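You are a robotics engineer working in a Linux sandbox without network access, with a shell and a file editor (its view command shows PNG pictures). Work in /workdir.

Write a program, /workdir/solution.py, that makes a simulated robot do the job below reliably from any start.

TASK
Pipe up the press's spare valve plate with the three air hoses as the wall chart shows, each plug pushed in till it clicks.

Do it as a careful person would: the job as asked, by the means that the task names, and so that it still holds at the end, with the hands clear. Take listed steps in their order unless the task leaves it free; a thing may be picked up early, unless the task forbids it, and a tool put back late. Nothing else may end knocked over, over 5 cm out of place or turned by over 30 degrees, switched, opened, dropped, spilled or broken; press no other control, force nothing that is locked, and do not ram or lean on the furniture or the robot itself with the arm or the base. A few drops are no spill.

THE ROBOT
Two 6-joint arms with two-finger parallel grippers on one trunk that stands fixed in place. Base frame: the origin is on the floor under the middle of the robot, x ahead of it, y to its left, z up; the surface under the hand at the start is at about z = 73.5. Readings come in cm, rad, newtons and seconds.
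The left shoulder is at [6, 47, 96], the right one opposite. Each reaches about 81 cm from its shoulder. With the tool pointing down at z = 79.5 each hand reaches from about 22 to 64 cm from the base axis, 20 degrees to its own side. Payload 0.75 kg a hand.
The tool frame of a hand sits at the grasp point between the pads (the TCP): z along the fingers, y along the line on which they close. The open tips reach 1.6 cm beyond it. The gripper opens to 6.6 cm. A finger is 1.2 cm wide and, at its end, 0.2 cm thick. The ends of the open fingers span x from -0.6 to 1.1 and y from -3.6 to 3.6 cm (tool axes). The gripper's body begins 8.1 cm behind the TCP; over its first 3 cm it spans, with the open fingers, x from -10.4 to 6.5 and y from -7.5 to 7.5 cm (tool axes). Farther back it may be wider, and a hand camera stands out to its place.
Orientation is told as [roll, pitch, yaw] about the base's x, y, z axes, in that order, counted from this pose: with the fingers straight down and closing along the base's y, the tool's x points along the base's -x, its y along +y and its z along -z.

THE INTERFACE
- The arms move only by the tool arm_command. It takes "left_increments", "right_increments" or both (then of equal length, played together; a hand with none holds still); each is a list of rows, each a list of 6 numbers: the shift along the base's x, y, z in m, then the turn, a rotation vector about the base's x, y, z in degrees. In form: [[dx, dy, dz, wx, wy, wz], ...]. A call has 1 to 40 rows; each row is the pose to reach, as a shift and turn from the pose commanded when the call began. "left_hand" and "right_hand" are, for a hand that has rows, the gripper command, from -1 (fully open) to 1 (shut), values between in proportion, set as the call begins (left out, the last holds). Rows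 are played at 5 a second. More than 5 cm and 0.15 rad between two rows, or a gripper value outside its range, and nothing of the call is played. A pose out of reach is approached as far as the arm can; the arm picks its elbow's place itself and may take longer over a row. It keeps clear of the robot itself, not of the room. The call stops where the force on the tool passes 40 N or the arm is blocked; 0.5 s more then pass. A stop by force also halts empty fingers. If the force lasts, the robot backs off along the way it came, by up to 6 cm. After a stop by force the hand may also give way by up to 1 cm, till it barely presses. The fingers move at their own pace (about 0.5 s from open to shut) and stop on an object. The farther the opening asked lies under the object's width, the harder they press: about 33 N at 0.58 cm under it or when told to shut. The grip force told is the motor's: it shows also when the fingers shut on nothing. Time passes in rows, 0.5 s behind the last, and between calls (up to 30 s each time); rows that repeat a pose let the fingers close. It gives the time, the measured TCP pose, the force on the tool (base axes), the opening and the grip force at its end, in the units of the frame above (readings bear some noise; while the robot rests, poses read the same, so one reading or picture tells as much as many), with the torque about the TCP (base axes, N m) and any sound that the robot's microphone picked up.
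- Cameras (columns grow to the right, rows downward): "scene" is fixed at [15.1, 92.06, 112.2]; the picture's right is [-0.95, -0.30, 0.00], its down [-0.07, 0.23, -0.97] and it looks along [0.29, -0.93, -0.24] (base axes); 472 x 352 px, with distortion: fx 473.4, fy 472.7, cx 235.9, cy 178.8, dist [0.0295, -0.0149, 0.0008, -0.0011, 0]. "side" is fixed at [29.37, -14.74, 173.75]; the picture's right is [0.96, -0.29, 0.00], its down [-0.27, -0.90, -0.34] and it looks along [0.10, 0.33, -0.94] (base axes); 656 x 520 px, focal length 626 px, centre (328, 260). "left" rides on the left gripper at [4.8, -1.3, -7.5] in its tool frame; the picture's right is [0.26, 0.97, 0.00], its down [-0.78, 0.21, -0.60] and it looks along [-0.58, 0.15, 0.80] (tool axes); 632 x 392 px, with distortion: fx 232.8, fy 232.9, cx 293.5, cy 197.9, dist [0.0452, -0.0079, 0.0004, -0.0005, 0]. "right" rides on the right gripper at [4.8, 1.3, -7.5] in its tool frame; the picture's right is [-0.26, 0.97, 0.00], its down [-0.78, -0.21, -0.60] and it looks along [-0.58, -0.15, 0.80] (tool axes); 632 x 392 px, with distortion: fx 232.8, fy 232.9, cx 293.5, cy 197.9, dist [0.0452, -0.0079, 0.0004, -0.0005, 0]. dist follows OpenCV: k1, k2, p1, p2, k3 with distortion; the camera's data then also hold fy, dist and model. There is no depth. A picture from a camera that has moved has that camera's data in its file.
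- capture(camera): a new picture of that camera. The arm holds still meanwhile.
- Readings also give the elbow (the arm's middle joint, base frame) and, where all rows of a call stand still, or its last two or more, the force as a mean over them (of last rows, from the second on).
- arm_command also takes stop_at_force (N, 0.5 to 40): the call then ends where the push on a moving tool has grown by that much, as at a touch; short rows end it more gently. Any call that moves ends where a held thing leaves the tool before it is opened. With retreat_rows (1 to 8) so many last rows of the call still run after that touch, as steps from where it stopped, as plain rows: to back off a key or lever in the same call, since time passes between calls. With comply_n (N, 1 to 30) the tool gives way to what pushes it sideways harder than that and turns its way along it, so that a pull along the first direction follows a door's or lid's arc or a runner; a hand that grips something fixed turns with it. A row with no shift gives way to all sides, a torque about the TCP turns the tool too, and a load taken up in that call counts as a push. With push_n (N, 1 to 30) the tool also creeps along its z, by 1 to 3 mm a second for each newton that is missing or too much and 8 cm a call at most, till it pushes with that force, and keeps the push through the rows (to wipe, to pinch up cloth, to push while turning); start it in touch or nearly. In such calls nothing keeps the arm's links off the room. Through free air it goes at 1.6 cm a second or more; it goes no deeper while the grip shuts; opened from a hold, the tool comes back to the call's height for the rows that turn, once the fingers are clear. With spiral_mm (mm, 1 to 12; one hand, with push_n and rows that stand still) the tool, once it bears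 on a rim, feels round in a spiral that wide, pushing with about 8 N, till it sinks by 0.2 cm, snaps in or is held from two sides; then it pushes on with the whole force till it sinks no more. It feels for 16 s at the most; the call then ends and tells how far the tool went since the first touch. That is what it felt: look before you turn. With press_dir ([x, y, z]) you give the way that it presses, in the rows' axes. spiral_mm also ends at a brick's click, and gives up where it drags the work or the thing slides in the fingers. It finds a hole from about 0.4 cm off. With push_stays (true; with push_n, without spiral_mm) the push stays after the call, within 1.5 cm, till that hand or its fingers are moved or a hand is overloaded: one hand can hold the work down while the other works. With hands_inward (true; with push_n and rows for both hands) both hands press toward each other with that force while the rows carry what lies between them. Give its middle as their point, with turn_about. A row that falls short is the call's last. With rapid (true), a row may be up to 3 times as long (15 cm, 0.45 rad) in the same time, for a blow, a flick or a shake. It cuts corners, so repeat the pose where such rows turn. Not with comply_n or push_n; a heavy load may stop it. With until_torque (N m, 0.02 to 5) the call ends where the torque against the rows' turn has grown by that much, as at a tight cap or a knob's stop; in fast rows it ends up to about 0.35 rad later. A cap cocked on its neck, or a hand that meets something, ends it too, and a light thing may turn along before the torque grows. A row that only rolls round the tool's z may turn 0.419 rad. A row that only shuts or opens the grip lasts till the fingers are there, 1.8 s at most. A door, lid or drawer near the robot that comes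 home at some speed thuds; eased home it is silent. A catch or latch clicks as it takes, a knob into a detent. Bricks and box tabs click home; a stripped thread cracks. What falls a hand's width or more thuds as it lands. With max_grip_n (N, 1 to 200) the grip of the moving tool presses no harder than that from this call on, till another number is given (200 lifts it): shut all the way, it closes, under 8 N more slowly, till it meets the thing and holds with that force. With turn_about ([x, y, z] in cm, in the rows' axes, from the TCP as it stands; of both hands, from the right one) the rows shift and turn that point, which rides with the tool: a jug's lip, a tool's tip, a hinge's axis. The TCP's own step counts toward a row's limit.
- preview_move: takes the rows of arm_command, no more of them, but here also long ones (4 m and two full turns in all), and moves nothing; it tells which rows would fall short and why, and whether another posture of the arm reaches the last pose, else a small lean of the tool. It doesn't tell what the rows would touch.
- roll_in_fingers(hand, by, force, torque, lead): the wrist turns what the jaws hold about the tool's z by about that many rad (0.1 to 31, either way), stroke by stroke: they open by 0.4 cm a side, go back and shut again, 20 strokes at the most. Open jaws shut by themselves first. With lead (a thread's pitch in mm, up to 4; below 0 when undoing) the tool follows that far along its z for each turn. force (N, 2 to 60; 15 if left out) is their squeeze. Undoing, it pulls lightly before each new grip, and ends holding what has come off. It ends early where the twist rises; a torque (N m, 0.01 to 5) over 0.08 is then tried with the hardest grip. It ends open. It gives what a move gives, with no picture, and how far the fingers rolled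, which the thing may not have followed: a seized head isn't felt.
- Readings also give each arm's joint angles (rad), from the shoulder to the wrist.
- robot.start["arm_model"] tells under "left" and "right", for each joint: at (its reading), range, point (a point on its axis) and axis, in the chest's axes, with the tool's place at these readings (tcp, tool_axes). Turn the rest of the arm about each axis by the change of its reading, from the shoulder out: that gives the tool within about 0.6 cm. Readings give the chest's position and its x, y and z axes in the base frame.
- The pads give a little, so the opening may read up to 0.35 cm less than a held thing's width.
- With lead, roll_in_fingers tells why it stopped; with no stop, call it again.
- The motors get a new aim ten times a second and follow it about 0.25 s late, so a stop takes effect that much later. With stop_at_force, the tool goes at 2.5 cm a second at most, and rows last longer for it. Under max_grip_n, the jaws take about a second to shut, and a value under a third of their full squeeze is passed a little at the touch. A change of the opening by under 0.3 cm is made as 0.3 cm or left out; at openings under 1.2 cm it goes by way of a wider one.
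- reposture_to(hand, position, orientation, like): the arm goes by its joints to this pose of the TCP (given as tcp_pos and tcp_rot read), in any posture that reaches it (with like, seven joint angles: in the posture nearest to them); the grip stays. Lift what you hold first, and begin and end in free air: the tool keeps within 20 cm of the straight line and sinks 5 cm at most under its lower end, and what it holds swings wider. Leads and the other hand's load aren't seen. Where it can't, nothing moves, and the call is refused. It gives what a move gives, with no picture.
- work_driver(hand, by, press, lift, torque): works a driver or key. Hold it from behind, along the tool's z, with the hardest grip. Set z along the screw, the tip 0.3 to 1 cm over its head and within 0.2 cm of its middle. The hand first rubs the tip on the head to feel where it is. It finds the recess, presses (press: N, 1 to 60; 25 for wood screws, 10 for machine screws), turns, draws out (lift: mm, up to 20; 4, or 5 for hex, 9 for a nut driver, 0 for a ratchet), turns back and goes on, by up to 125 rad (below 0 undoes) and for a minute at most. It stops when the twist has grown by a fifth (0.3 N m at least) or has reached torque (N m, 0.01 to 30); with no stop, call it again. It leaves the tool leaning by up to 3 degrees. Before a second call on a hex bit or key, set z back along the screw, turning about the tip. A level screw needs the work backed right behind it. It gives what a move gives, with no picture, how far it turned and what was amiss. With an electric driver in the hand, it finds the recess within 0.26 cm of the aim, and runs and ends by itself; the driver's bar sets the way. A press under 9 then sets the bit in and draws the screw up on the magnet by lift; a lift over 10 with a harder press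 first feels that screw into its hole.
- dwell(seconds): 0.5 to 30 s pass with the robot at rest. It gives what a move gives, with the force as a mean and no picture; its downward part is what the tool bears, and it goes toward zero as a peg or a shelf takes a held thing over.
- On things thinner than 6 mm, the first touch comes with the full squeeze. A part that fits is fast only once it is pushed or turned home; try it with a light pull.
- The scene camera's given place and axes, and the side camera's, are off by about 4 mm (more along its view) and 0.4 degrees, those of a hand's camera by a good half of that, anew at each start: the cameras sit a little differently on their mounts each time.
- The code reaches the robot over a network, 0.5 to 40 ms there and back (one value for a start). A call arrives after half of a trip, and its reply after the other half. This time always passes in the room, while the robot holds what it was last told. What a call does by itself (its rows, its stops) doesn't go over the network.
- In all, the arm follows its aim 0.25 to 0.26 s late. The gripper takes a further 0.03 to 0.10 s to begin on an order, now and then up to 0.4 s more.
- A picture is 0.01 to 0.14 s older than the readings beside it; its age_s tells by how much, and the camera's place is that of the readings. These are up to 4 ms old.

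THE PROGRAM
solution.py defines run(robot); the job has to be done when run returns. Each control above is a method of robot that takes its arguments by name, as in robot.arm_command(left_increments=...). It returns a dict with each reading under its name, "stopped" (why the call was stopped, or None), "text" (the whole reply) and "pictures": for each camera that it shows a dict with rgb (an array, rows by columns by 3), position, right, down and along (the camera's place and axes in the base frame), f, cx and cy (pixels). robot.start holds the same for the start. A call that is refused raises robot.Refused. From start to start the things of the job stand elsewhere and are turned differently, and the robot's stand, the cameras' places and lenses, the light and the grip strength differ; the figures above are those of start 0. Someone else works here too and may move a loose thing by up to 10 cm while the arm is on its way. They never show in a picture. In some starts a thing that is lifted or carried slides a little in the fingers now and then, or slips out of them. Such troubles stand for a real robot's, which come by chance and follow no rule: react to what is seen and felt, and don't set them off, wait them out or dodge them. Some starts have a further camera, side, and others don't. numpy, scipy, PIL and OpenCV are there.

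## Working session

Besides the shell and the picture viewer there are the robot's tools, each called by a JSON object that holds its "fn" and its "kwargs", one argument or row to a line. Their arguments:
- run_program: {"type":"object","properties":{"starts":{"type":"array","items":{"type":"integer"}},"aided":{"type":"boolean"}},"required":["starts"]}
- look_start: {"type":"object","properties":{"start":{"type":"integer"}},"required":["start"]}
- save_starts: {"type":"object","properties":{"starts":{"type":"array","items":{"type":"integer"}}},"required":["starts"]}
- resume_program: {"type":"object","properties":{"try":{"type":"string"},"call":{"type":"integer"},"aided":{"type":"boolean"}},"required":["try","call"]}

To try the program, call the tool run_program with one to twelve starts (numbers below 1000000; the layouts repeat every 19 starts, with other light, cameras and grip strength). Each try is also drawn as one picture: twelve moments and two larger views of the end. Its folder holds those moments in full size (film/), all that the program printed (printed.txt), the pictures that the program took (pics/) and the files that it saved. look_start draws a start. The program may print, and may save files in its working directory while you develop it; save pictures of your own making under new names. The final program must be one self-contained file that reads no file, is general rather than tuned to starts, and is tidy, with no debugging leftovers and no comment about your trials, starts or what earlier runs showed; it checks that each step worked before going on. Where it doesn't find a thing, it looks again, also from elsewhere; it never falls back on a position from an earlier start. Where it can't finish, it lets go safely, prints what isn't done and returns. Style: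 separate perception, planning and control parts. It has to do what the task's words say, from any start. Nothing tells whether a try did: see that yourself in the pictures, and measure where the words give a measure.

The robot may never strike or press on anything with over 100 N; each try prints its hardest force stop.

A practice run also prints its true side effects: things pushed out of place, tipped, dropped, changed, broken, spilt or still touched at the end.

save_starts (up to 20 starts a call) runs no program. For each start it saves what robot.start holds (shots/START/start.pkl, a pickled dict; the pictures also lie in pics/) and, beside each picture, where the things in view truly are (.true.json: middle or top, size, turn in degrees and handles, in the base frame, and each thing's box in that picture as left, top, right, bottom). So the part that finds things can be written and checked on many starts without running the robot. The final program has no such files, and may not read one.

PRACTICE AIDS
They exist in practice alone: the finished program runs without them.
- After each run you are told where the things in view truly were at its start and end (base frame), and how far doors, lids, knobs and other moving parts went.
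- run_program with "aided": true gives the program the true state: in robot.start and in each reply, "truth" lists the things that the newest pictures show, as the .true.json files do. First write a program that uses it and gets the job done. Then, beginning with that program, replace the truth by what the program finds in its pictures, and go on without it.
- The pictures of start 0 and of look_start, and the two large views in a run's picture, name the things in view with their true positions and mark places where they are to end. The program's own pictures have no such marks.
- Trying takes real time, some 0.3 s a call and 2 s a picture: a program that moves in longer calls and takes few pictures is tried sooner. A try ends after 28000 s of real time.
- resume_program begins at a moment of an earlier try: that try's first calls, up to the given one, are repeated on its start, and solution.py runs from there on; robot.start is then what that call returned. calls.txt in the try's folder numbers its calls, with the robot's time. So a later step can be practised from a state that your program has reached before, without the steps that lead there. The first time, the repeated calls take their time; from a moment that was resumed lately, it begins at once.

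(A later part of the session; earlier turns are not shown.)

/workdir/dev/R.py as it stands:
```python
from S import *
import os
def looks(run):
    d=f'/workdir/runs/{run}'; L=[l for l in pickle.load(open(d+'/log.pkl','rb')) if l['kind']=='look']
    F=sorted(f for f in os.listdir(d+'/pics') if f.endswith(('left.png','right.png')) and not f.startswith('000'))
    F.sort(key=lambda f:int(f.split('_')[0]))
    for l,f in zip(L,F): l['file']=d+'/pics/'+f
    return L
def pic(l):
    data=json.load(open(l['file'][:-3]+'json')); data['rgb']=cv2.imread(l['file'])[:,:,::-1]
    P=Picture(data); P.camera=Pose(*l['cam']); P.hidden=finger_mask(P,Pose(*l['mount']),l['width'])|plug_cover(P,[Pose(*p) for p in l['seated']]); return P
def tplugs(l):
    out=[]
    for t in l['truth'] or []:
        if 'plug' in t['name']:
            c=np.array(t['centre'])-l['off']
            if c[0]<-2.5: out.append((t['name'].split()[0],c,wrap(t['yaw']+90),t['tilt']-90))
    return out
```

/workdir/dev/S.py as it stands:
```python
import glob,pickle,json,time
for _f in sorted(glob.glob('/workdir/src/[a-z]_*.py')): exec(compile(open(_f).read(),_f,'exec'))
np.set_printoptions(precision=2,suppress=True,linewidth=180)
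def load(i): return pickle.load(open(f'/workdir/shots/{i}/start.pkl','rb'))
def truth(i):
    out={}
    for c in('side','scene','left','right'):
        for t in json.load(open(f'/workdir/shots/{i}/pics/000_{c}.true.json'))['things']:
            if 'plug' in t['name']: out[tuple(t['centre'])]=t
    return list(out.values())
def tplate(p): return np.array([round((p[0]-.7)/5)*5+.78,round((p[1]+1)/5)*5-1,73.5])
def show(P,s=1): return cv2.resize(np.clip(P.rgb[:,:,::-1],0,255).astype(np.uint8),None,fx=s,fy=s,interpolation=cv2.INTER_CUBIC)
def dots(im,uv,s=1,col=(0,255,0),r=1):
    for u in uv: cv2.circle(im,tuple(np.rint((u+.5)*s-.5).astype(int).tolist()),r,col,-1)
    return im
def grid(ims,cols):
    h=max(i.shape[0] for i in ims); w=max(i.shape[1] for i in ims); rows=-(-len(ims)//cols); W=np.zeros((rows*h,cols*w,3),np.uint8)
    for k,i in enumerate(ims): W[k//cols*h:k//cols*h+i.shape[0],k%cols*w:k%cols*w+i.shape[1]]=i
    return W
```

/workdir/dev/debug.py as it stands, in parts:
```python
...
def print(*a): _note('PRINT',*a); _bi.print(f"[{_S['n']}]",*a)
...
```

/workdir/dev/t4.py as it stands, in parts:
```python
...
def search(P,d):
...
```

```bash
cd /workdir/runs; f(){ awk -v a=$2 -v b=$3 '{n=substr($0,2,3)+0} n>=a&&n<=b' $1/notes.txt | sed -E 's/ +/ /g; s/stopped in row.*hand\): //; s/hold \[[^]]*\]//' | cut -c1-150 ; echo; }; f 017_start35 388 444; cd ../dev; cat > w14.py <<'E'
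from R import *
import sys
for l in pickle.load(open(f'/workdir/runs/{sys.argv[1]}/log.pkl','rb')):
    if l['kind']=='cmd' and int(sys.argv[2])<=l['n']<=int(sys.argv[3]):
        j0,lag,F=l['pre']; print(l['n'],'q',np.degrees(l['joints']).round(0),'cmd',np.degrees(l['aim']-j0-lag),'moved',np.degrees(l['joints']-j0),'lag',np.degrees(l['aim']-l['joints']),'F',l['force'].round(0))
E
python w14.py 017_start35 390 402;  python w14.py 017_start35 410 420; python w14.py 017_start35 430 442; cat > w15.py <<'E'
import glob,re,sys,numpy as np
for d in sorted(glob.glob(f'/workdir/runs/{sys.argv[1]}_*')):
    prev=None
    for line in open(d+'/notes.txt'):
        if 'PICK' in line: arm='l' if 'left' in line else 'r'
        if 'INSERT' in line: port=line.split('INSERT')[1].split()[0]
        m=re.search(r'plug \[(.*?)\].*true \[(.*?)\]',line)
        if not m or 'press' in line: continue
        e=np.array(m.group(1).split(),float); tip=e[:3]+2.55*np.r_[1,np.radians(e[3]),np.radians(e[4])]-[-.08,dict(OUT=22,P=12,A=7,B=2,CAP=-8,ROD=-18).get(locals().get('port'),0),4.45]
        if '   enter' in line: print(d[-2:],arm,'%3s'%port,before.round(2),'->',tip.round(2),line.split('enter')[1].split()[0][0],end='\n' if 1 else '')
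        else: before,prev=prev,tip
E
python w15.py 017 | awk '{printf "%-62s", $0; if(NR%2==0) print ""}'
```

```text
[389]  16.5 plug [ -7.7 -17.78 7.27 0.2 -1.58] F [10.3 10. -4.3] w 1.29 true [ -7.78 -17.8 7.2 0. -2. ] 98
[389] INSERT ROD (np.float64(0.7899676010820764), 10)
[391]  16.6 plug [ -5.25 -17.9 5.74 -0.19 0.11] F [-8.4 -7.3 1.8] w 1.29 true [ -5.28 -17.9 5.7 0. 0. ] 89
[393]  16.6 plug [ -4.27 -17.9 4.54 -0.11 0.41] F [-7.8 -5.2 2.6] w 1.29 true [ -4.28 -17.9 4.5 0. 0. ] 84
[395]  16.9 plug [ -3.67 -18.05 4.21 0.45 -0.23] F [-9.9 -8.3 2.3] w 1.29 true [ -3.68 -18. 4.2 0. -1. ] 80
[397]  16.9 plug [ -3.21 -18.02 4.4 -0.33 -0.07] F [-11. -7.9 1.4] w 1.29 true [ -3.18 -18. 4.4 0. 0. ] 79
[400] press plug [ -2.53 -17.73 4.25 0.19 -0.74] F [-12. -4.6 4.5] w 1.29 true [ -2.58 -17.7 4.22 0. 1. ] 
[401] press plug [ -2.53 -17.73 4.23 0.16 -0.64] F [-16.8 -5.7 4.2] w 1.26 true [ -2.58 -17.7 4.2 0. 1. ] 
[402] press plug [ -2.52 -17.73 4.21 0.25 -0.64] F [-13.7 -1.1 4.3] w 1.26 true [ -2.58 -17.7 4.2 0. 1. ] 
[403]  14.3 plug [ -2.61 -17.75 4.23 -0.51 2.1 ] F [-13.7 -1.1 4.3] w 1.26 true [ -2.58 -17.7 4.2 0. 1. ] 84
[403] enter False plug [ -2.61 -17.75 4.23 -0.51 2.1 ] F [-13.7 -1.1 4.3] w 1.26 true [ -2.58 -17.7 4.2 0. 1. ]
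[407]  13.6 plug [ -6.1 -17.84 5.54 -0.51 0.86] F [10.2 8.3 -4.5] w 1.26 true [ -6.08 -17.8 5.5 0. 0. ] 95
[409]  13.9 plug [ -5.39 -17.87 5.91 0.08 0.16] F [-10. -7.4 1.6] w 1.26 true [ -5.38 -17.9 5.88 0. -1. ] 91
[411]  13.8 plug [ -4.23 -18.11 4.35 0.09 -0.08] F [-9.6 -7.4 2.1] w 1.26 true [ -4.18 -18.1 4.32 0. -1. ] 79
[413]  14.0 plug [ -3.61 -17.97 4.43 0.26 -0.11] F [-10.2 -8.6 1.1] w 1.26 true [ -3.58 -18. 4.4 0. -1. ] 78
[415]  14.1 plug [ -3.27 -18.03 4.36 0.16 -0.14] F [-9.7 -6.4 2.2] w 1.26 true [ -3.28 -18. 4.38 0. -1. ] 77
[418] press plug [ -2.56 -17.72 4.13 0.02 -0.91] F [-18.9 -10.2 3.3] w 1.26 true [ -2.58 -17.7 4.07 0. -2. ] 
[419] press plug [ -2.56 -17.71 4.12 0.08 -0.8 ] F [-13.7 -3.3 3.2] w 1.26 true [ -2.58 -17.7 4.07 0. -1. ] 
[420] press plug [ -2.55 -17.71 4.1 0.16 -0.81] F [-12.6 0.7 3.6] w 1.26 true [ -2.58 -17.7 4.03 0. -1. ] 
[421]  13.7 plug [ -2.58 -17.71 4.05 0.05 -0.23] F [-12.6 0.7 3.6] w 1.26 true [ -2.58 -17.7 4.03 0. -1. ] 81
[421] enter False plug [ -2.58 -17.71 4.05 0.05 -0.23] F [-12.6 0.7 3.6] w 1.26 true [ -2.58 -17.7 4.03 0. -1. ]
[425]  13.8 plug [ -5.91 -17.78 5.7 0.26 0.02] F [12.2 8.9 -3.4] w 1.26 true [ -5.88 -17.8 5.68 0. -1. ] 97
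[427]  13.9 plug [ -5.2 -17.72 5.97 -0.4 0.3 ] F [-9.2 -6.4 2.2] w 1.26 true [ -5.18 -17.7 5.93 0. 0. ] 91
[429]  14.0 plug [ -4.42 -18.01 4.37 0.16 -0.08] F [-9. -7.2 2.4] w 1.26 true [ -4.38 -18. 4.38 0. -1. ] 79
[431]  13.9 plug [ -3.78 -18.02 4.35 0.28 0.21] F [-10.6 -9.3 1.1] w 1.26 true [ -3.78 -18. 4.32 0. 0. ] 79
[433]  13.9 plug [ -3.18 -17.91 4.3 0.11 0.23] F [-8.8 -5.9 0.6] w 1.26 true [ -3.18 -17.9 4.28 0. 0. ] 79
[435]  14.2 plug [ -3.08 -17.95 4.36 0.09 -0.01] F [-11.3 -8. 1.2] w 1.26 true [ -3.08 -17.9 4.38 0. 0. ] 78
[437]  14.1 plug [ -2.93 -17.99 4.45 -0.01 -0.32] F [-11.4 -7.3 1.6] w 1.26 true [ -2.98 -18. 4.47 0. -1. ] 77
[440] press plug [ -2.61 -18.04 4.02 -0.21 -0.67] F [-19.4 -10. 3.1] w 1.26 true [ -2.58 -18. 4. 0. -1. ] 
[441] press plug [ -2.6 -18.04 4.01 -0.04 -0.67] F [-14.1 -3.6 3.1] w 1.26 true [ -2.58 -18. 4. 0. -1. ] 
[442] press plug [ -2.6 -18.04 4.01 -0.07 -0.68] F [-19.1 -4. 3.6] w 1.26 true [ -2.58 -18. 4. 0. -1. ] 
[443]  13.8 plug [ -2.59 -18.05 4. -0.05 -0.37] F [-19.1 -4. 3.6] w 1.26 true [ -2.58 -18. 4. 0. -1. ] 75
[443] enter False plug [ -2.59 -18.05 4. -0.05 -0.37] F [-19.1 -4. 3.6] w 1.26 true [ -2.58 -18. 4. 0. -1. ]

390 q [42. 54. 65. -5. 42. 49.] cmd [-1.49  6.29 -4.61 -1.9  -1.48 -0.3 ] moved [-1.6   4.03 -4.15 -0.96 -1.   -0.84] lag [-0.09  1.38 -0.18 -0.61 -0.57  0.22] F [-8. -7.  2.]
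392 q [41. 57. 63. -5. 41. 48.] cmd [-0.73  2.64 -2.29  0.44 -0.22 -1.01] moved [-0.78  2.36 -2.14  0.3  -0.47 -1.09] lag [-0.13  1.02 -0.38  0.18  0.16 -0.23] F [-8. -5.  3.]
394 q [41. 58. 61. -4. 42. 46.] cmd [-0.57  1.14 -2.12  0.6   1.62 -1.13] moved [-0.75  1.02 -1.56  1.12  0.73 -1.98] lag [ 0.    0.88 -0.77 -0.31  0.73  0.6 ] F [-10.  -8.   2.]
396 q [41. 59. 60. -5. 43. 47.] cmd [-0.11  0.64 -1.62 -0.78  1.04  0.82] moved [-0.05  0.59 -1.74 -0.83  1.38  1.11] lag [-0.22  0.77 -0.06  0.26 -0.28 -0.52] F [-11.  -8.   1.]
398 q [40. 59. 58. -4. 44. 46.] cmd [-0.45  0.74 -1.39  0.72  0.37 -1.28] moved [-0.44  0.85 -1.65  0.61  0.59 -1.31] lag [-0.19  0.65 -0.01  0.15 -0.08 -0.05] F [-10.  -9.   2.]
399 q [40. 60. 56. -4. 45. 46.] cmd [-0.33  0.72 -1.4   0.16  0.63 -0.52] moved [-0.02  0.83 -1.53  0.51  1.28 -0.4 ] lag [-0.5   0.54  0.12 -0.21 -0.73 -0.16] F [-14.  -8.   2.]
400 q [40. 60. 56. -3. 45. 45.] cmd [-0.36 -0.08 -0.09 -0.38 -0.09 -0.01] moved [-0.04 -0.01  0.05  0.15 -0.13 -0.19] lag [-0.82  0.47 -0.03 -0.74 -0.68  0.02] F [-12.  -5.   4.]
401 q [40. 60. 56. -4. 45. 46.] cmd [-0.36 -0.08 -0.09 -0.38 -0.09 -0.01] moved [ 0.06  0.02  0.01 -0.25 -0.02  0.22] lag [-1.24  0.37 -0.12 -0.86 -0.75 -0.2 ] F [-17.  -6.   4.]
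402 q [40. 60. 56. -4. 45. 46.] cmd [-0.36 -0.08 -0.09 -0.38 -0.09 -0.01] moved [-0.    0.05 -0.07 -0.    0.05 -0.11] lag [-1.59  0.24 -0.14 -1.24 -0.89 -0.1 ] F [-14.  -1.   4.]
410 q [40. 58. 60. -1. 45. 44.] cmd [-0.72  3.17 -3.09 -0.4   0.42 -0.62] moved [-0.94  3.16 -3.14  0.14  0.57 -0.95] lag [ 0.07  0.78 -0.18 -0.39 -0.01  0.21] F [-10.  -7.   2.]
412 q [40. 59. 58. -1. 46. 43.] cmd [-0.27  0.98 -2.04 -0.13  1.11 -0.19] moved [-0.28  0.96 -2.2  -0.07  1.25 -0.38] lag [-0.11  0.8  -0.14 -0.14  0.03  0.12] F [-10.  -9.   1.]
414 q [40. 60. 57. -1. 47. 43.] cmd [-0.23  0.68 -1.26 -0.2   0.55  0.23] moved [-0.28  0.4  -0.84  0.09  0.42 -0.25] lag [-0.12  0.98 -0.52 -0.21  0.11  0.13] F [-10.  -6.   2.]
416 q [39. 61. 55. -1. 48. 43.] cmd [-0.35  0.92 -1.82  0.25  0.75 -0.29] moved [-0.35  1.05 -2.13  0.07  1.   -0.2 ] lag [-0.17  0.61  0.06  0.14 -0.11 -0.23] F [-11.  -8.   1.]
417 q [39. 62. 53. -0. 49. 43.] cmd [-0.33  0.75 -1.48  0.11  0.68 -0.45] moved [ 0.    0.92 -1.49  0.51  1.14 -0.21] lag [-0.49  0.44  0.07 -0.26 -0.57 -0.46] F [-18. -11.   3.]
418 q [39. 62. 53. -0. 49. 43.] cmd [-0.36 -0.08 -0.09 -0.39 -0.09 -0.01] moved [ 0.03  0.14 -0.27 -0.04  0.29 -0.16] lag [-0.88  0.22  0.26 -0.61 -0.95 -0.31] F [-19. -10.   3.]
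419 q [39. 62. 53. -0. 49. 43.] cmd [-0.36 -0.08 -0.09 -0.39 -0.09 -0.01] moved [ 0.02 -0.04  0.12 -0.09 -0.16  0.  ] lag [-1.25  0.18  0.05 -0.91 -0.88 -0.32] F [-14.  -3.   3.]
420 q [39. 62. 53. -1. 49. 43.] cmd [-0.36 -0.08 -0.09 -0.39 -0.09 -0.01] moved [ 0.01  0.08 -0.14 -0.07  0.13 -0.05] lag [-1.62  0.02  0.1  -1.22 -1.11 -0.28] F [-13.   1.   4.]
430 q [40. 59. 59. -1. 46. 43.] cmd [-0.46  1.16 -2.37  0.15  1.16 -0.31] moved [-0.48  0.78 -1.66  0.17  0.86 -0.71] lag [-0.16  1.12 -0.89  0.05  0.4   0.14] F [-11.  -9.   1.]
432 q [40. 60. 57. -1. 47. 43.] cmd [-0.4   1.04 -2.11  0.4   1.13 -0.34] moved [-0.38  0.9  -1.83  0.29  0.75 -0.29] lag [-0.22  0.79 -0.38  0.31  0.47 -0.3 ] F [-9. -6.  1.]
434 q [40. 60. 56. -1. 47. 43.] cmd [-0.15  0.15 -0.51  0.13  0.62 -0.11] moved [-0.1   0.03 -0.39  0.06  0.47 -0.01] lag [-0.21  0.86 -0.36  0.26  0.26 -0.3 ] F [-11.  -8.   1.]
436 q [39. 60. 56. -0. 48. 43.] cmd [-0.08  0.   -0.08 -0.09  0.01 -0.01] moved [-0.23  0.25 -0.84  0.4   0.94 -0.37] lag [-0.    0.62  0.3  -0.33 -0.6   0.25] F [-11.  -7.   2.]
438 q [39. 60. 55. -0. 47. 42.] cmd [-0.26  0.64 -0.67 -0.18 -0.21 -0.14] moved [-0.38  0.21  0.02  0.18 -0.5  -0.52] lag [ 0.12  0.95 -0.88 -0.47  0.36  0.35] F [-8. -6.  3.]
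439 q [39. 61. 54. -0. 48. 43.] cmd [-0.33  0.77 -1.53  0.12  0.96 -0.24] moved [ 0.08  0.79 -1.18  0.13  0.88  0.42] lag [-0.29  0.94 -1.22 -0.48  0.44 -0.31] F [-16. -11.   2.]
440 q [39. 61. 54. -0. 48. 43.] cmd [-0.36 -0.08 -0.09 -0.37 -0.09  0.  ] moved [ 0.05  0.08 -0.16 -0.21  0.19 -0.04] lag [-0.7   0.78 -1.16 -0.64  0.15 -0.26] F [-19. -10.   3.]
441 q [39. 61. 54. -0. 48. 42.] cmd [-0.36 -0.08 -0.09 -0.37 -0.09  0.  ] moved [-0.02  0.03 -0.03  0.07  0.   -0.24] lag [-1.03  0.68 -1.22 -1.08  0.06 -0.02] F [-14.  -4.   3.]
442 q [39. 61. 54. -0. 49. 42.] cmd [-0.36 -0.08 -0.09 -0.37 -0.09  0.  ] moved [ 0.03  0.05 -0.11 -0.12  0.14  0.11] lag [-1.42  0.55 -1.2  -1.33 -0.17 -0.13] F [-19.  -4.   4.]
35 l OUT [-0.67 -0.01  0.02] -> [ 0.37 -0.    0.01] T         35 l   P [-0.61 -0.07  0.01] -> [0.29 0.02 0.05] T            
35 l CAP [-0.2  -0.1   0.33] -> [ 0.01 -0.2   0.2 ] F         35 l CAP [-0.51 -0.    0.06] -> [0.29 0.03 0.02] T            
35 l   A [-0.27  0.04 -0.07] -> [ 0.15 -0.01  0.15] T         35 l   B [-0.76  0.06  0.05] -> [0.33 0.   0.04] T            
35 r ROD [-0.58 -0.03 -0.05] -> [ 0.02  0.23 -0.13] F         35 r ROD [-0.64 -0.02 -0.1 ] -> [ 0.05  0.29 -0.41] F         
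35 r ROD [-0.3   0.01 -0.01] -> [ 0.04 -0.05 -0.47] F         35 r ROD [-0.57  0.05 -0.04] -> [ 0.39 -0.01  0.12] T         
39 l OUT [-0.2   0.04  0.01] -> [ 0.2  -0.    0.04] T         39 l   P [-0.68  0.   -0.05] -> [0.3  0.01 0.02] T            
39 r ROD [-0.56  0.01 -0.01] -> [-0.01  0.22 -0.33] F         39 r ROD [-0.67  0.   -0.1 ] -> [ 0.01  0.27 -0.44] F         
39 r ROD [-0.59 -0.06 -0.07] -> [ 0.41 -0.01  0.08] T         39 l   B [-0.45 -0.03  0.01] -> [0.41 0.01 0.09] T            
39 l CAP [-0.44  0.01  0.09] -> [-0.01  0.13 -0.3 ] F         39 l CAP [-0.45 -0.06 -0.07] -> [ 0.2  -0.    0.04] T         
39 l   A [-0.44  0.03  0.08] -> [ 0.39 -0.    0.04] T         44 l   B [-0.34  0.07 -0.05] -> [0.61 0.   0.14] T            
44 r ROD [-0.46 -0.    0.02] -> [0.21 0.05 0.03] T            44 l OUT [-0.44 -0.05 -0.01] -> [0.37 0.02 0.07] T            
44 l   P [-0.53 -0.01 -0.06] -> [0.23 0.01 0.04] T            44 l CAP [-0.62 -0.01 -0.07] -> [ 0.21 -0.03  0.02] T         
44 l   A [-0.61 -0.03  0.05] -> [ 0.22 -0.02  0.03] T         45 l OUT [-0.48  0.04  0.04] -> [ 0.3   0.03 -0.04] T         
45 l   P [-0.63 -0.02  0.1 ] -> [ 0.31  0.   -0.01] T         45 l CAP [-0.67  0.03  0.07] -> [0.67 0.01 0.06] T            
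45 l   A [-0.61  0.05  0.02] -> [0.36 0.01 0.07] T            45 l   B [-0.66  0.03  0.01] -> [ 0.28 -0.    0.07] T         
45 r ROD [-0.53  0.01 -0.04] -> [0.19 0.02 0.05] T            47 l OUT [-0.66 -0.03  0.  ] -> [0.3  0.   0.08] T            
47 l   P [-0.64 -0.03 -0.02] -> [0.28 0.01 0.03] T            47 l CAP [-0.47  0.01  0.03] -> [0.26 0.04 0.04] T            
47 l   A [-0.53 -0.04  0.05] -> [0.35 0.01 0.02] T            47 l   B [-0.53  0.01  0.14] -> [-0.   -0.37  0.48] F         
47 l   B [-0.55 -0.01 -0.1 ] -> [-0.   -0.33  0.09] F         47 l   B [-0.57 -0.1   0.01] -> [0.28 0.02 0.08] T            
47 l ROD [-0.51  0.   -0.08] -> [0.17 0.01 0.04] T            48 l OUT [-0.61 -0.07 -0.06] -> [0.13 0.01 0.02] T            
48 l   P [-0.43  0.07 -0.03] -> [0.34 0.01 0.04] T            48 l CAP [-0.38 -0.01  0.06] -> [ 0.03  0.01 -0.24] F         
48 l CAP [-0.59 -0.01  0.07] -> [0.35 0.03 0.09] T            48 l   A [-0.55 -0.02  0.01] -> [0.27 0.01 0.05] T            
48 l   B [-0.61 -0.02 -0.  ] -> [-0.05 -0.12 -0.39] F         48 l   B [-0.51 -0.09 -0.05] -> [ 0.31 -0.01  0.13] T         
48 l ROD [-0.57 -0.04 -0.07] -> [ 0.36 -0.01  0.07] T         49 l OUT [-0.52 -0.02  0.02] -> [0.34 0.01 0.01] T            
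49 l   P [-0.31  0.01 -0.07] -> [ 0.31  0.   -0.01] T         49 l   B [-0.61 -0.07  0.06] -> [ 0.21 -0.02  0.01] T         
49 r ROD [-0.22  0.05 -0.05] -> [0.07 0.23 0.28] F            49 r ROD [-0.62 -0.03 -0.  ] -> [ 0.13  0.11 -0.01] T         
49 l   A [-0.49  0.02  0.02] -> [ 0.24 -0.01  0.01] T         50 l OUT [-0.53  0.05 -0.06] -> [ 0.34 -0.   -0.02] T         
50 l   P [-0.5   0.01  0.05] -> [ 0.2   0.01 -0.04] T         50 l   B [-0.59 -0.03  0.07] -> [ 0.25 -0.    0.1 ] T         
50 l ROD [-0.59 -0.07 -0.03] -> [ 0.03 -0.05  0.07] T         50 l CAP [-0.69 -0.05  0.01] -> [ 0.23 -0.02 -0.01] T         
50 l   A [-0.53  0.04 -0.04] -> [0.41 0.04 0.11] T            51 l OUT [-0.52  0.05  0.  ] -> [0.28 0.   0.02] T            
51 l   P [-0.37  0.02 -0.08] -> [ 0.28  0.02 -0.01] T         51 l   B [-0.64 -0.06 -0.02] -> [0.5  0.02 0.08] T            
51 r ROD [-0.21 -0.01  0.07] -> [ 0.27 -0.03  0.  ] T         51 l CAP [-0.53  0.01  0.  ] -> [0.33 0.02 0.01] T            
51 l   A [-0.5  -0.07 -0.03] -> [0.32 0.04 0.05] T            52 l OUT [-0.5  -0.03 -0.02] -> [ 0.27 -0.    0.07] T         
52 l   P [-0.43 -0.04  0.04] -> [0.29 0.01 0.03] T            52 r ROD [-0.69 -0.07  0.01] -> [ 0.3  -0.03  0.05] T         
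52 l   B [-0.52 -0.05 -0.05] -> [0.28 0.03 0.1 ] T            52 l CAP [-0.38  0.05 -0.07] -> [0.26 0.03 0.04] T            
52 l   A [-0.59  0.07 -0.07] -> [ 0.19 -0.03 -0.  ] T         53 l OUT [-0.41  0.02 -0.08] -> [0.31 0.01 0.04] T            
53 l   P [-0.61 -0.03 -0.  ] -> [0.25 0.02 0.04] T            53 l   A [-0.47  0.05 -0.07] -> [ 0.4  -0.   -0.03] T         
53 l CAP [-0.28  0.05  0.04] -> [ 0.31  0.03 -0.02] T         53 l   B [-0.34  0.07  0.01] -> [ 0.01  0.04 -0.45] F         
53 l   B [-0.56 -0.06  0.01] -> [0.57 0.   0.13] T            53 r ROD [-0.45 -0.07 -0.04] -> [ 0.27 -0.01  0.03] T         
54 l OUT [-0.52  0.06  0.07] -> [0.3  0.   0.09] T            54 l   P [-0.45  0.04  0.04] -> [0.22 0.02 0.01] T            
54 l CAP [-0.2   0.06  0.13] -> [-0.1  -0.2  -0.44] F         54 l CAP [-0.47  0.04 -0.04] -> [0.14 0.01 0.04] T            
54 l   A [-0.63  0.04  0.02] -> [ 0.25 -0.    0.02] T         54 l   B [-0.59  0.07 -0.07] -> [ 0.16 -0.02  0.05] T         
54 r ROD [-0.48  0.1  -0.01] -> [ 0.22  0.04 -0.  ] T         
```

```bash
cd /workdir; cat > solution.py <<'E'
def run(robot):
    for k in range(3):
        r=robot.arm_command(left_increments=[[-0.012*i,0,-0.02*i,0,0,0] for i in range(1,7)])
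        print([k for k in r if not k.startswith(('left','right'))],r['left_tcp_pos'],r['stopped']); print(r['text'][:420])
    r=robot.arm_command(left_increments=[[0,0,0.02,0,0,0]]*3); print(r['left_tcp_pos'])
E
```

```text
(no output)
```

{"fn": "run_program", "kwargs": {
  "starts": [11],
  "aided": true
}}

```text
start 11: the program ran to its end; ended at 6 s after 4 calls; force stops 0; side effects: none; picture: runs/019_start11/film.png
truly, at the start (base frame, cm): red air hose middle [34.3, 8.4, 73.9]; red hose plug middle [43.7, 16.5, 74.2], turned -77.0 degrees; red hose plug middle [44.2, 1.0, 74.2], turned -100.0 degrees; blue air hose middle [24.5, 19.6, 73.9]; blue hose plug middle [30.0, 29.5, 74.2], turned -58.0 degrees; blue hose plug middle [35.8, 20.2, 74.2], turned -58.0 degrees; yellow air hose middle [34.4, 7.6, 74.1]; yellow hose plug middle [45.0, 3.4, 74.2], turned -140.0 degrees; yellow hose plug middle [36.3, -3.3, 74.2], turned -140.0 degrees
truly, at the end (base frame, cm): red air hose middle [34.3, 8.4, 73.9]; red hose plug middle [43.7, 16.5, 74.2], turned -77.0 degrees; red hose plug middle [44.2, 1.0, 74.2], turned -100.0 degrees; blue air hose middle [24.5, 19.6, 73.9]; blue hose plug middle [30.0, 29.5, 74.2], turned -58.0 degrees; blue hose plug middle [35.8, 20.2, 74.2], turned -58.0 degrees; yellow air hose middle [34.4, 7.6, 74.1]; yellow hose plug middle [45.0, 3.4, 74.2], turned -140.0 degrees; yellow hose plug middle [36.3, -3.3, 74.2], turned -140.0 degrees; cork filler middle [18.5, 49.8, 75.1], turned 0.0 degrees; ribbed heel tip middle [17.5, 58.5, 75.3], turned -90.0 degrees; chestnut lift middle [25.1, 58.5, 75.2], turned 0.0 degrees; soling parts board middle [13.5, 60.0, 74.2], turned -90.0 degrees
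['stopped', 'text', 'time_s', 'chest position', 'chest axes', 'truth', 'pictures'] [22.61, 19.66, 100.56] None
time_s: 1.8
left_tcp_pos: [22.61, 19.66, 100.56]
left_tcp_rot: [0.022, 0.01, 0.002]
left_force: [5.2, -8.7, 2.7]
left_ft_torque: [0.2, 0.02, 0.01]
left_width: 6.6
left_grip_force: 0.2
left_joint angles: [1.028, -0.096, 0.0, 1.866, -0.003, 1.398, 1.028]
left_elbow: [7.59, 44.41, 126.41]
right_tcp_pos: [27.83, -8.14, 105.34]
right_tcp_rot: [-0.012, 0.005, 0.0]
right_force: [-2.0, -4.1, -2.3]
right_ft_torque: [0.24, -0.
['stopped', 'text', 'time_s', 'chest position', 'chest axes', 'truth', 'pictures'] [15.26, 19.68, 89.68] None
time_s: 3.5
left_tcp_pos: [15.26, 19.68, 89.68]
left_tcp_rot: [-0.007, -0.007, 0.0]
left_force: [1.0, -0.3, 4.8]
left_ft_torque: [0.23, -0.01, -0.03]
left_width: 6.6
left_grip_force: 0.0
left_joint angles: [1.246, -0.073, 0.0, 2.234, -0.005, 0.972, 1.25]
left_elbow: [7.21, 43.49, 126.4]
right_tcp_pos: [27.84, -8.14, 105.36]
right_tcp_rot: [-0.012, 0.005, 0.0]
right_force: [-1.1, -4.0, -1.9]
right_ft_torque: [0.16, -0
['stopped', 'text', 'time_s', 'chest position', 'chest axes', 'truth', 'pictures'] [12.75, 19.67, 85.59] None
time_s: 4.6
left_tcp_pos: [12.75, 19.67, 85.59]
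left_tcp_rot: [-0.009, -0.007, 0.0]
left_force: [0.8, -1.1, 4.2]
left_ft_torque: [0.21, 0.02, -0.03]
left_width: 6.6
left_grip_force: 0.1
left_joint angles: [1.333, 0.002, 0.0, 2.318, -0.007, 0.813, 1.337]
left_elbow: [7.4, 41.22, 126.0]
left hand out of reach, approached as far as the arm can: row 3 (row 3: the arm would meet the robot's body; short by 2.4 cm and 0.0 r
[12.55, 20.41, 86.33]
```

```bash
cd /workdir && wc -l src/*.py && cat src/a_geom.py && cat src/f_arm.py
```

```text
  124 src/a_geom.py
  211 src/b_image.py
  160 src/c_plate.py
  312 src/d_plug.py
  259 src/e_plan.py
  182 src/f_arm.py
  456 src/g_job.py
 1704 total
import itertools
from collections import Counter
from dataclasses import dataclass, field
from functools import cache, partial

import cv2
import numpy as np
from scipy import ndimage
from scipy.linalg import block_diag
from scipy.spatial.transform import Rotation


# ======================================================================================
# Geometry
# ======================================================================================

X, Y, Z = np.eye(3)


def unit(v):
    v = np.asarray(v, float)
    return v / np.maximum(np.linalg.norm(v, axis=-1, keepdims=True), 1e-9)


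def turn(spin):
    return cv2.Rodrigues(np.asarray(spin, float))[0]


def rotvec(matrix):
    return Rotation.from_matrix(matrix).as_rotvec()


def level(heading):
    """Horizontal unit vectors at headings in degrees."""
    angle = np.radians(heading)
    return np.stack([np.cos(angle), np.sin(angle), 0 * angle], -1)


def heading_of(v):
    return float(np.degrees(np.arctan2(v[1], v[0])))


def wrap(degrees):
    return (degrees + 180.0) % 360.0 - 180.0


def wrap_angles(radians):
    return (radians + np.pi) % (2 * np.pi) - np.pi


class Pose:
    """A rigid transform: rotation matrix R and position p (cm)."""

    def __init__(self, R=np.eye(3), p=(0.0, 0.0, 0.0)):
        self.R, self.p = np.array(R, float), np.array(p, float)

    def __matmul__(self, other):
        return Pose(self.R @ other.R, self.R @ other.p + self.p)

    def __call__(self, points):
        return np.asarray(points, float) @ self.R.T + self.p

    def inv(self):
        return Pose(self.R.T, -self.R.T @ self.p)

    def moved(self, shift, spin=(0.0, 0.0, 0.0)):
        """Shifted, and turned about its own origin; both are given in the outer axes."""
        return Pose(turn(spin) @ self.R, self.p + shift)

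    def to(self, other):
        """The shift and turn (six numbers) that lead from this pose to the other."""
        return np.r_[other.p - self.p, rotvec(other.R @ self.R.T)]


TOOL_DOWN = np.diag([-1.0, 1.0, -1.0])


def tool_axes(heading, tilt, roll=0.0):
    """Fingers tilted from straight down towards the heading, then rolled about the heading."""
    return Rotation.from_euler("ZXY", [heading, roll, -tilt], degrees=True).as_matrix() @ TOOL_DOWN


class Kinematics:
    """A six-joint arm, elbow up. Joints: waist, shoulder, elbow, forearm roll, wrist bend, wrist roll."""

    def __init__(self, model, chest):
        shoulder, elbow, wrist = (np.array(model["point"][k], float) for k in (1, 3, 5))
        self.shoulder = shoulder + chest
        self.lengths = np.linalg.norm([elbow - shoulder, wrist - elbow, model["tcp"] - wrist], axis=1)

    def frames(self, joints):
        """The pose of each joint, and last that of the tool."""
        pose, poses = Pose(p=self.shoulder), []
        offsets = 0.0, 0.0, self.lengths[0], self.lengths[1], 0.0, self.lengths[2]
        for axis, offset, angle in zip((Z, Y, Y, Z, Y, Z), offsets, joints):
            pose = pose @ Pose(turn(axis * angle), offset * Z)
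            poses.append(pose)
        return poses

    def pose(self, joints):
        return self.frames(joints)[-1]

    def jacobian(self, joints):
        """Shift (cm) and turn (rad) of the tool for a radian of each joint."""
        poses = self.frames(joints)
        axes = np.array([pose.R[:, k] for pose, k in zip(poses, (2, 1, 1, 2, 1, 2))])
        return np.c_[np.cross(axes, poses[-1].p - np.array([pose.p for pose in poses])), axes].T

    def wrist(self, pose):
        """The wrist's centre as seen from the shoulder."""
        return pose.p - self.lengths[2] * pose.R[:, 2] - self.shoulder

    def joints(self, pose):
        upper, fore, _ = self.lengths
        wrist = self.wrist(pose)
        reach = np.linalg.norm(wrist)
        elbow = np.arccos(np.clip((reach ** 2 - upper ** 2 - fore ** 2) / (2 * upper * fore), -1, 1))
        shoulder = np.arccos(wrist[2] / reach) - np.arctan2(fore * np.sin(elbow), upper + fore * np.cos(elbow))
        waist = np.arctan2(wrist[1], wrist[0])
        rest = (turn(Z * waist) @ turn(Y * (shoulder + elbow))).T @ pose.R
        return np.array([waist, shoulder, elbow, np.arctan2(rest[1, 2], rest[0, 2]),
                         np.arccos(np.clip(rest[2, 2], -1, 1)), np.arctan2(rest[2, 1], -rest[2, 0])])


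# ======================================================================================
# Control: one arm
# ======================================================================================

class Calibration:
    """Where the tool truly is at given joint readings, learnt from sights of the plate (a Kalman filter).

    The state holds joint offsets, a shift of the whole arm, and a small error that fades as the tool travels.
    """
    LOCAL = spread(0.08, 0.35)
    UNKNOWN = block_diag(np.diag(np.radians([0.7, 0.7, 0.8, 2.2, 2.2, 2.2]) ** 2), 0.7 ** 2 * np.eye(3), LOCAL)

    def __init__(self, kinematics, to_work):
        self.kinematics, self.to_work = kinematics, to_work
        self.state, self.covariance = np.zeros(15), self.UNKNOWN.copy()

    def pose(self, joints):
        offsets, shift, local = np.split(self.state, [6, 9])
        return (self.to_work @ self.kinematics.pose(joints + offsets)).moved(shift + local[:3], local[3:])

    def joints(self, pose):
        offsets, shift, local = np.split(self.state, [6, 9])
        return self.kinematics.joints(self.to_work.inv() @ pose.moved(-shift - local[:3], -local[3:])) - offsets

    def jacobian(self, joints):
        return block_diag(self.to_work.R, self.to_work.R) @ self.kinematics.jacobian(joints + self.state[:6])

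    def travelled(self, distance):
        fade = np.r_[np.ones(9), np.full(6, np.exp(-distance / 4))]
        self.state *= fade
        self.covariance *= np.outer(fade, fade)
        self.covariance[9:, 9:] += (1 - fade[-1] ** 2) * self.LOCAL

    def loaded(self, force):
        self.covariance[9:, 9:] += 0.1 * force * self.LOCAL

    def update(self, joints, measure):
        """Learns from measure(covariance of the tool's pose, least evidence), which gives a Fit or None.

        Where the sight doesn't fit what is known so far, that is doubted, on stronger evidence.
        """
        effect = np.c_[self.jacobian(joints), np.eye(6, 3), np.eye(6)]
        for covariance, least in ((self.covariance, 25), (self.covariance + self.UNKNOWN, 45)):
            prior = effect @ covariance @ effect.T + spread(0.02, 0.08)
            fit = measure(prior, least)
            if fit:
                gain = covariance @ effect.T @ np.linalg.inv(prior)
                self.state += gain @ fit.change
                self.covariance = covariance - gain @ (prior - fit.covariance) @ gain.T
                return True
        return False


def between(start, end, shift, spin):
    """Poses on the straight way to the end, in steps of at most so many cm and rad."""
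    way = start.to(end)
    count = int(np.ceil(max(np.linalg.norm(way[:3]) / shift, np.linalg.norm(way[3:]) / spin, 1e-6)))
    return [start.moved(*np.split(way * (k + 1) / count, 2)) for k in range(count)]


class Arm:
    """Moves one arm in the work frame. `lag` is how far each joint's command lies beyond the joint."""
    PLAY = np.radians([0.12, 0.85, 0.3, 0.1, 0.12, 0.1])  # the lag that friction holds
    GIVE = np.radians([0.37, 0.22, 0.145, 1.5, 0.25, 1.5]) / 100  # lag for each N cm of load
    FULL_OPENING = 6.6

    def __init__(self, robot, name, to_work):
        self.robot, self.name, self.side = robot, name, 1 if name == "left" else -1
        self.kinematics = Kinematics(robot.start["arm_model"][name], np.array(robot.start["chest position"]))
        self.calibration = Calibration(self.kinematics, to_work)
        self.lag, self.clicked, self.located = np.zeros(6), False, False
        self.read(robot.start)
        picture = Picture(robot.start["pictures"][name])
        self.reported_mount = self.mount = self.kinematics.pose(self.joints).inv() @ picture.reported
        self.mount_share = 0.6
        self.find_mount(picture)
        self.insertion_cost = cache(lambda port, tilt: plan_insertion(self, port, nominal_hold(tilt))[0])

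    @property
    def pose(self):
        return self.calibration.pose(self.joints)

    def find_mount(self, picture):
        """Takes the camera's place on the tool from the best sight of the open fingers so far."""
        if self.mount_share < 0.9 and self.width > self.FULL_OPENING - 0.2:
            fit = fit_mount(picture, self.reported_mount, self.width)
            if fit.share > self.mount_share:
                self.mount, self.mount_share = self.reported_mount.moved(fit.change[:3], fit.change[3:]), fit.share

    def strain(self, pose, slack=False):
        """How awkward a pose is for this arm; infinite where it is out of reach, or nearly so unless with slack."""
        reach = np.linalg.norm(self.kinematics.wrist(self.calibration.to_work.inv() @ pose))
        _, _, _, roll, bend, spin = self.calibration.joints(pose)
        if not (20 < reach < 58.3 + 1.4 * slack and 0.22 - 0.12 * slack < bend < 2.1
                and abs(roll) < 2.1 + 0.5 * slack and abs(spin) < 2.8 + 0.2 * slack):
            return np.inf
        return sum(max(0, excess) ** 2 for excess in ((reach - 52) / 4, (0.55 - bend) / 0.2, (abs(roll) - 1.2) / 0.5))

    def read(self, reply):
        axes = Rotation.from_euler("xyz", reply[self.name + "_tcp_rot"]).as_matrix() @ TOOL_DOWN
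        self.joints = self.kinematics.joints(Pose(axes, reply[self.name + "_tcp_pos"]))
        self.force = self.calibration.to_work.R @ reply[self.name + "_force"]
        self.width = reply[self.name + "_width"]
        self.stopped = reply["stopped"]
        self.listen(reply)

    def listen(self, reply):
        self.clicked |= any(sound in str(reply.get("heard")) for sound in ("snap", "click"))

    def look(self, plugs):
        """Takes a picture and learns from the plate in it where the hand is. Plugs may cover the plate."""
        reply = self.robot.capture(camera=self.name)
        self.listen(reply)
        picture = Picture(reply["pictures"][self.name])
        joints = self.kinematics.joints(picture.reported @ self.reported_mount.inv())
        self.lag, self.joints = self.lag - wrap_angles(joints - self.joints), joints
        self.find_mount(picture)
        picture.hidden = finger_mask(picture, self.mount, self.width)
        picture.camera = self.pose @ self.mount
        covered = hose_cover(picture) | plug_cover(picture, plugs)
        self.located = self.calibration.update(joints, partial(locate_camera, picture, self.pose, self.mount, covered))
        picture.camera = self.pose @ self.mount
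        return picture

    def command(self, aims, **options):
        """Plays a list of joint commands, and comes to rest at the last."""
        before, origin = self.pose, self.kinematics.pose(self.joints + self.lag)
        poses = [origin]
        for aim in aims:
            poses += between(poses[-1], self.kinematics.pose(aim), 4.5, 0.14)
        poses = poses[1:] + poses[-1:] * 2
        for first in range(0, len(poses), 40):
            ways = [origin.to(pose) for pose in poses[first:first + 40]]
            rows = [[*(way[:3] / 100), *np.degrees(way[3:])] for way in ways]
            try:
                self.read(self.robot.arm_command(**{self.name + "_increments": np.array(rows).tolist()}, **options))
            except self.robot.Refused as refusal:
                self.stopped = str(refusal)
            origin = poses[first + len(rows) - 1]
            if self.stopped:
                break
        self.lag = np.zeros(6) if self.stopped else wrap_angles(aims[-1] - self.joints)
        self.calibration.travelled(np.linalg.norm(before.to(self.pose) * [1, 1, 1, 10, 10, 10]))
        return not self.stopped

    def move(self, *goals, pace=2.5, contact=False, **options):
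        """Goes through the poses on straight lines, taking up each joint's play where it turns back."""
        poses = [self.pose]
        for goal in goals:
            poses += between(poses[-1], goal, pace, 0.035 * pace)
        aims, previous, play = [], self.joints, np.clip(self.lag, -self.PLAY, self.PLAY)
        for pose in poses[1:]:
            joints = self.calibration.joints(pose)
            play = np.clip(play + 10 * wrap_angles(joints - previous), -self.PLAY, self.PLAY)
            aims.append(joints + play)
            previous = joints
        start = self.joints
        done = self.command(aims, **options)
        if done and not contact:
            moved = np.abs(wrap_angles(self.joints - start)) > np.radians(0.25)
            self.lag = np.where(moved & (np.abs(play) >= self.PLAY), play, np.clip(self.lag, -self.PLAY, self.PLAY))
        return done

    def nudge(self, way, force, point):
        """Moves the tool a little way (shift, turn) while it presses with more force at a point."""
        jacobian = self.calibration.jacobian(self.joints)
        wrench = np.r_[force, np.cross(point - self.pose.p, force)]
        scaled = jacobian * np.r_[1, 1, 1, 10, 10, 10][:, None]
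        step = np.linalg.solve(scaled.T @ scaled + 0.5 * np.eye(6), scaled.T @ (way * np.r_[1, 1, 1, 10, 10, 10]))
        self.calibration.loaded(np.linalg.norm(force))
        return self.command([self.joints + self.lag + step + self.GIVE * (jacobian.T @ wrench)])

    def relax(self):
        return self.command([self.joints])

    def grip_option(self, opening):
        return {self.name + "_hand": float(np.clip(1 - 2 * opening / self.FULL_OPENING, -1, 1))}

    def grip(self, opening):
        return self.command([self.joints + self.lag] * 2, **self.grip_option(opening))
```

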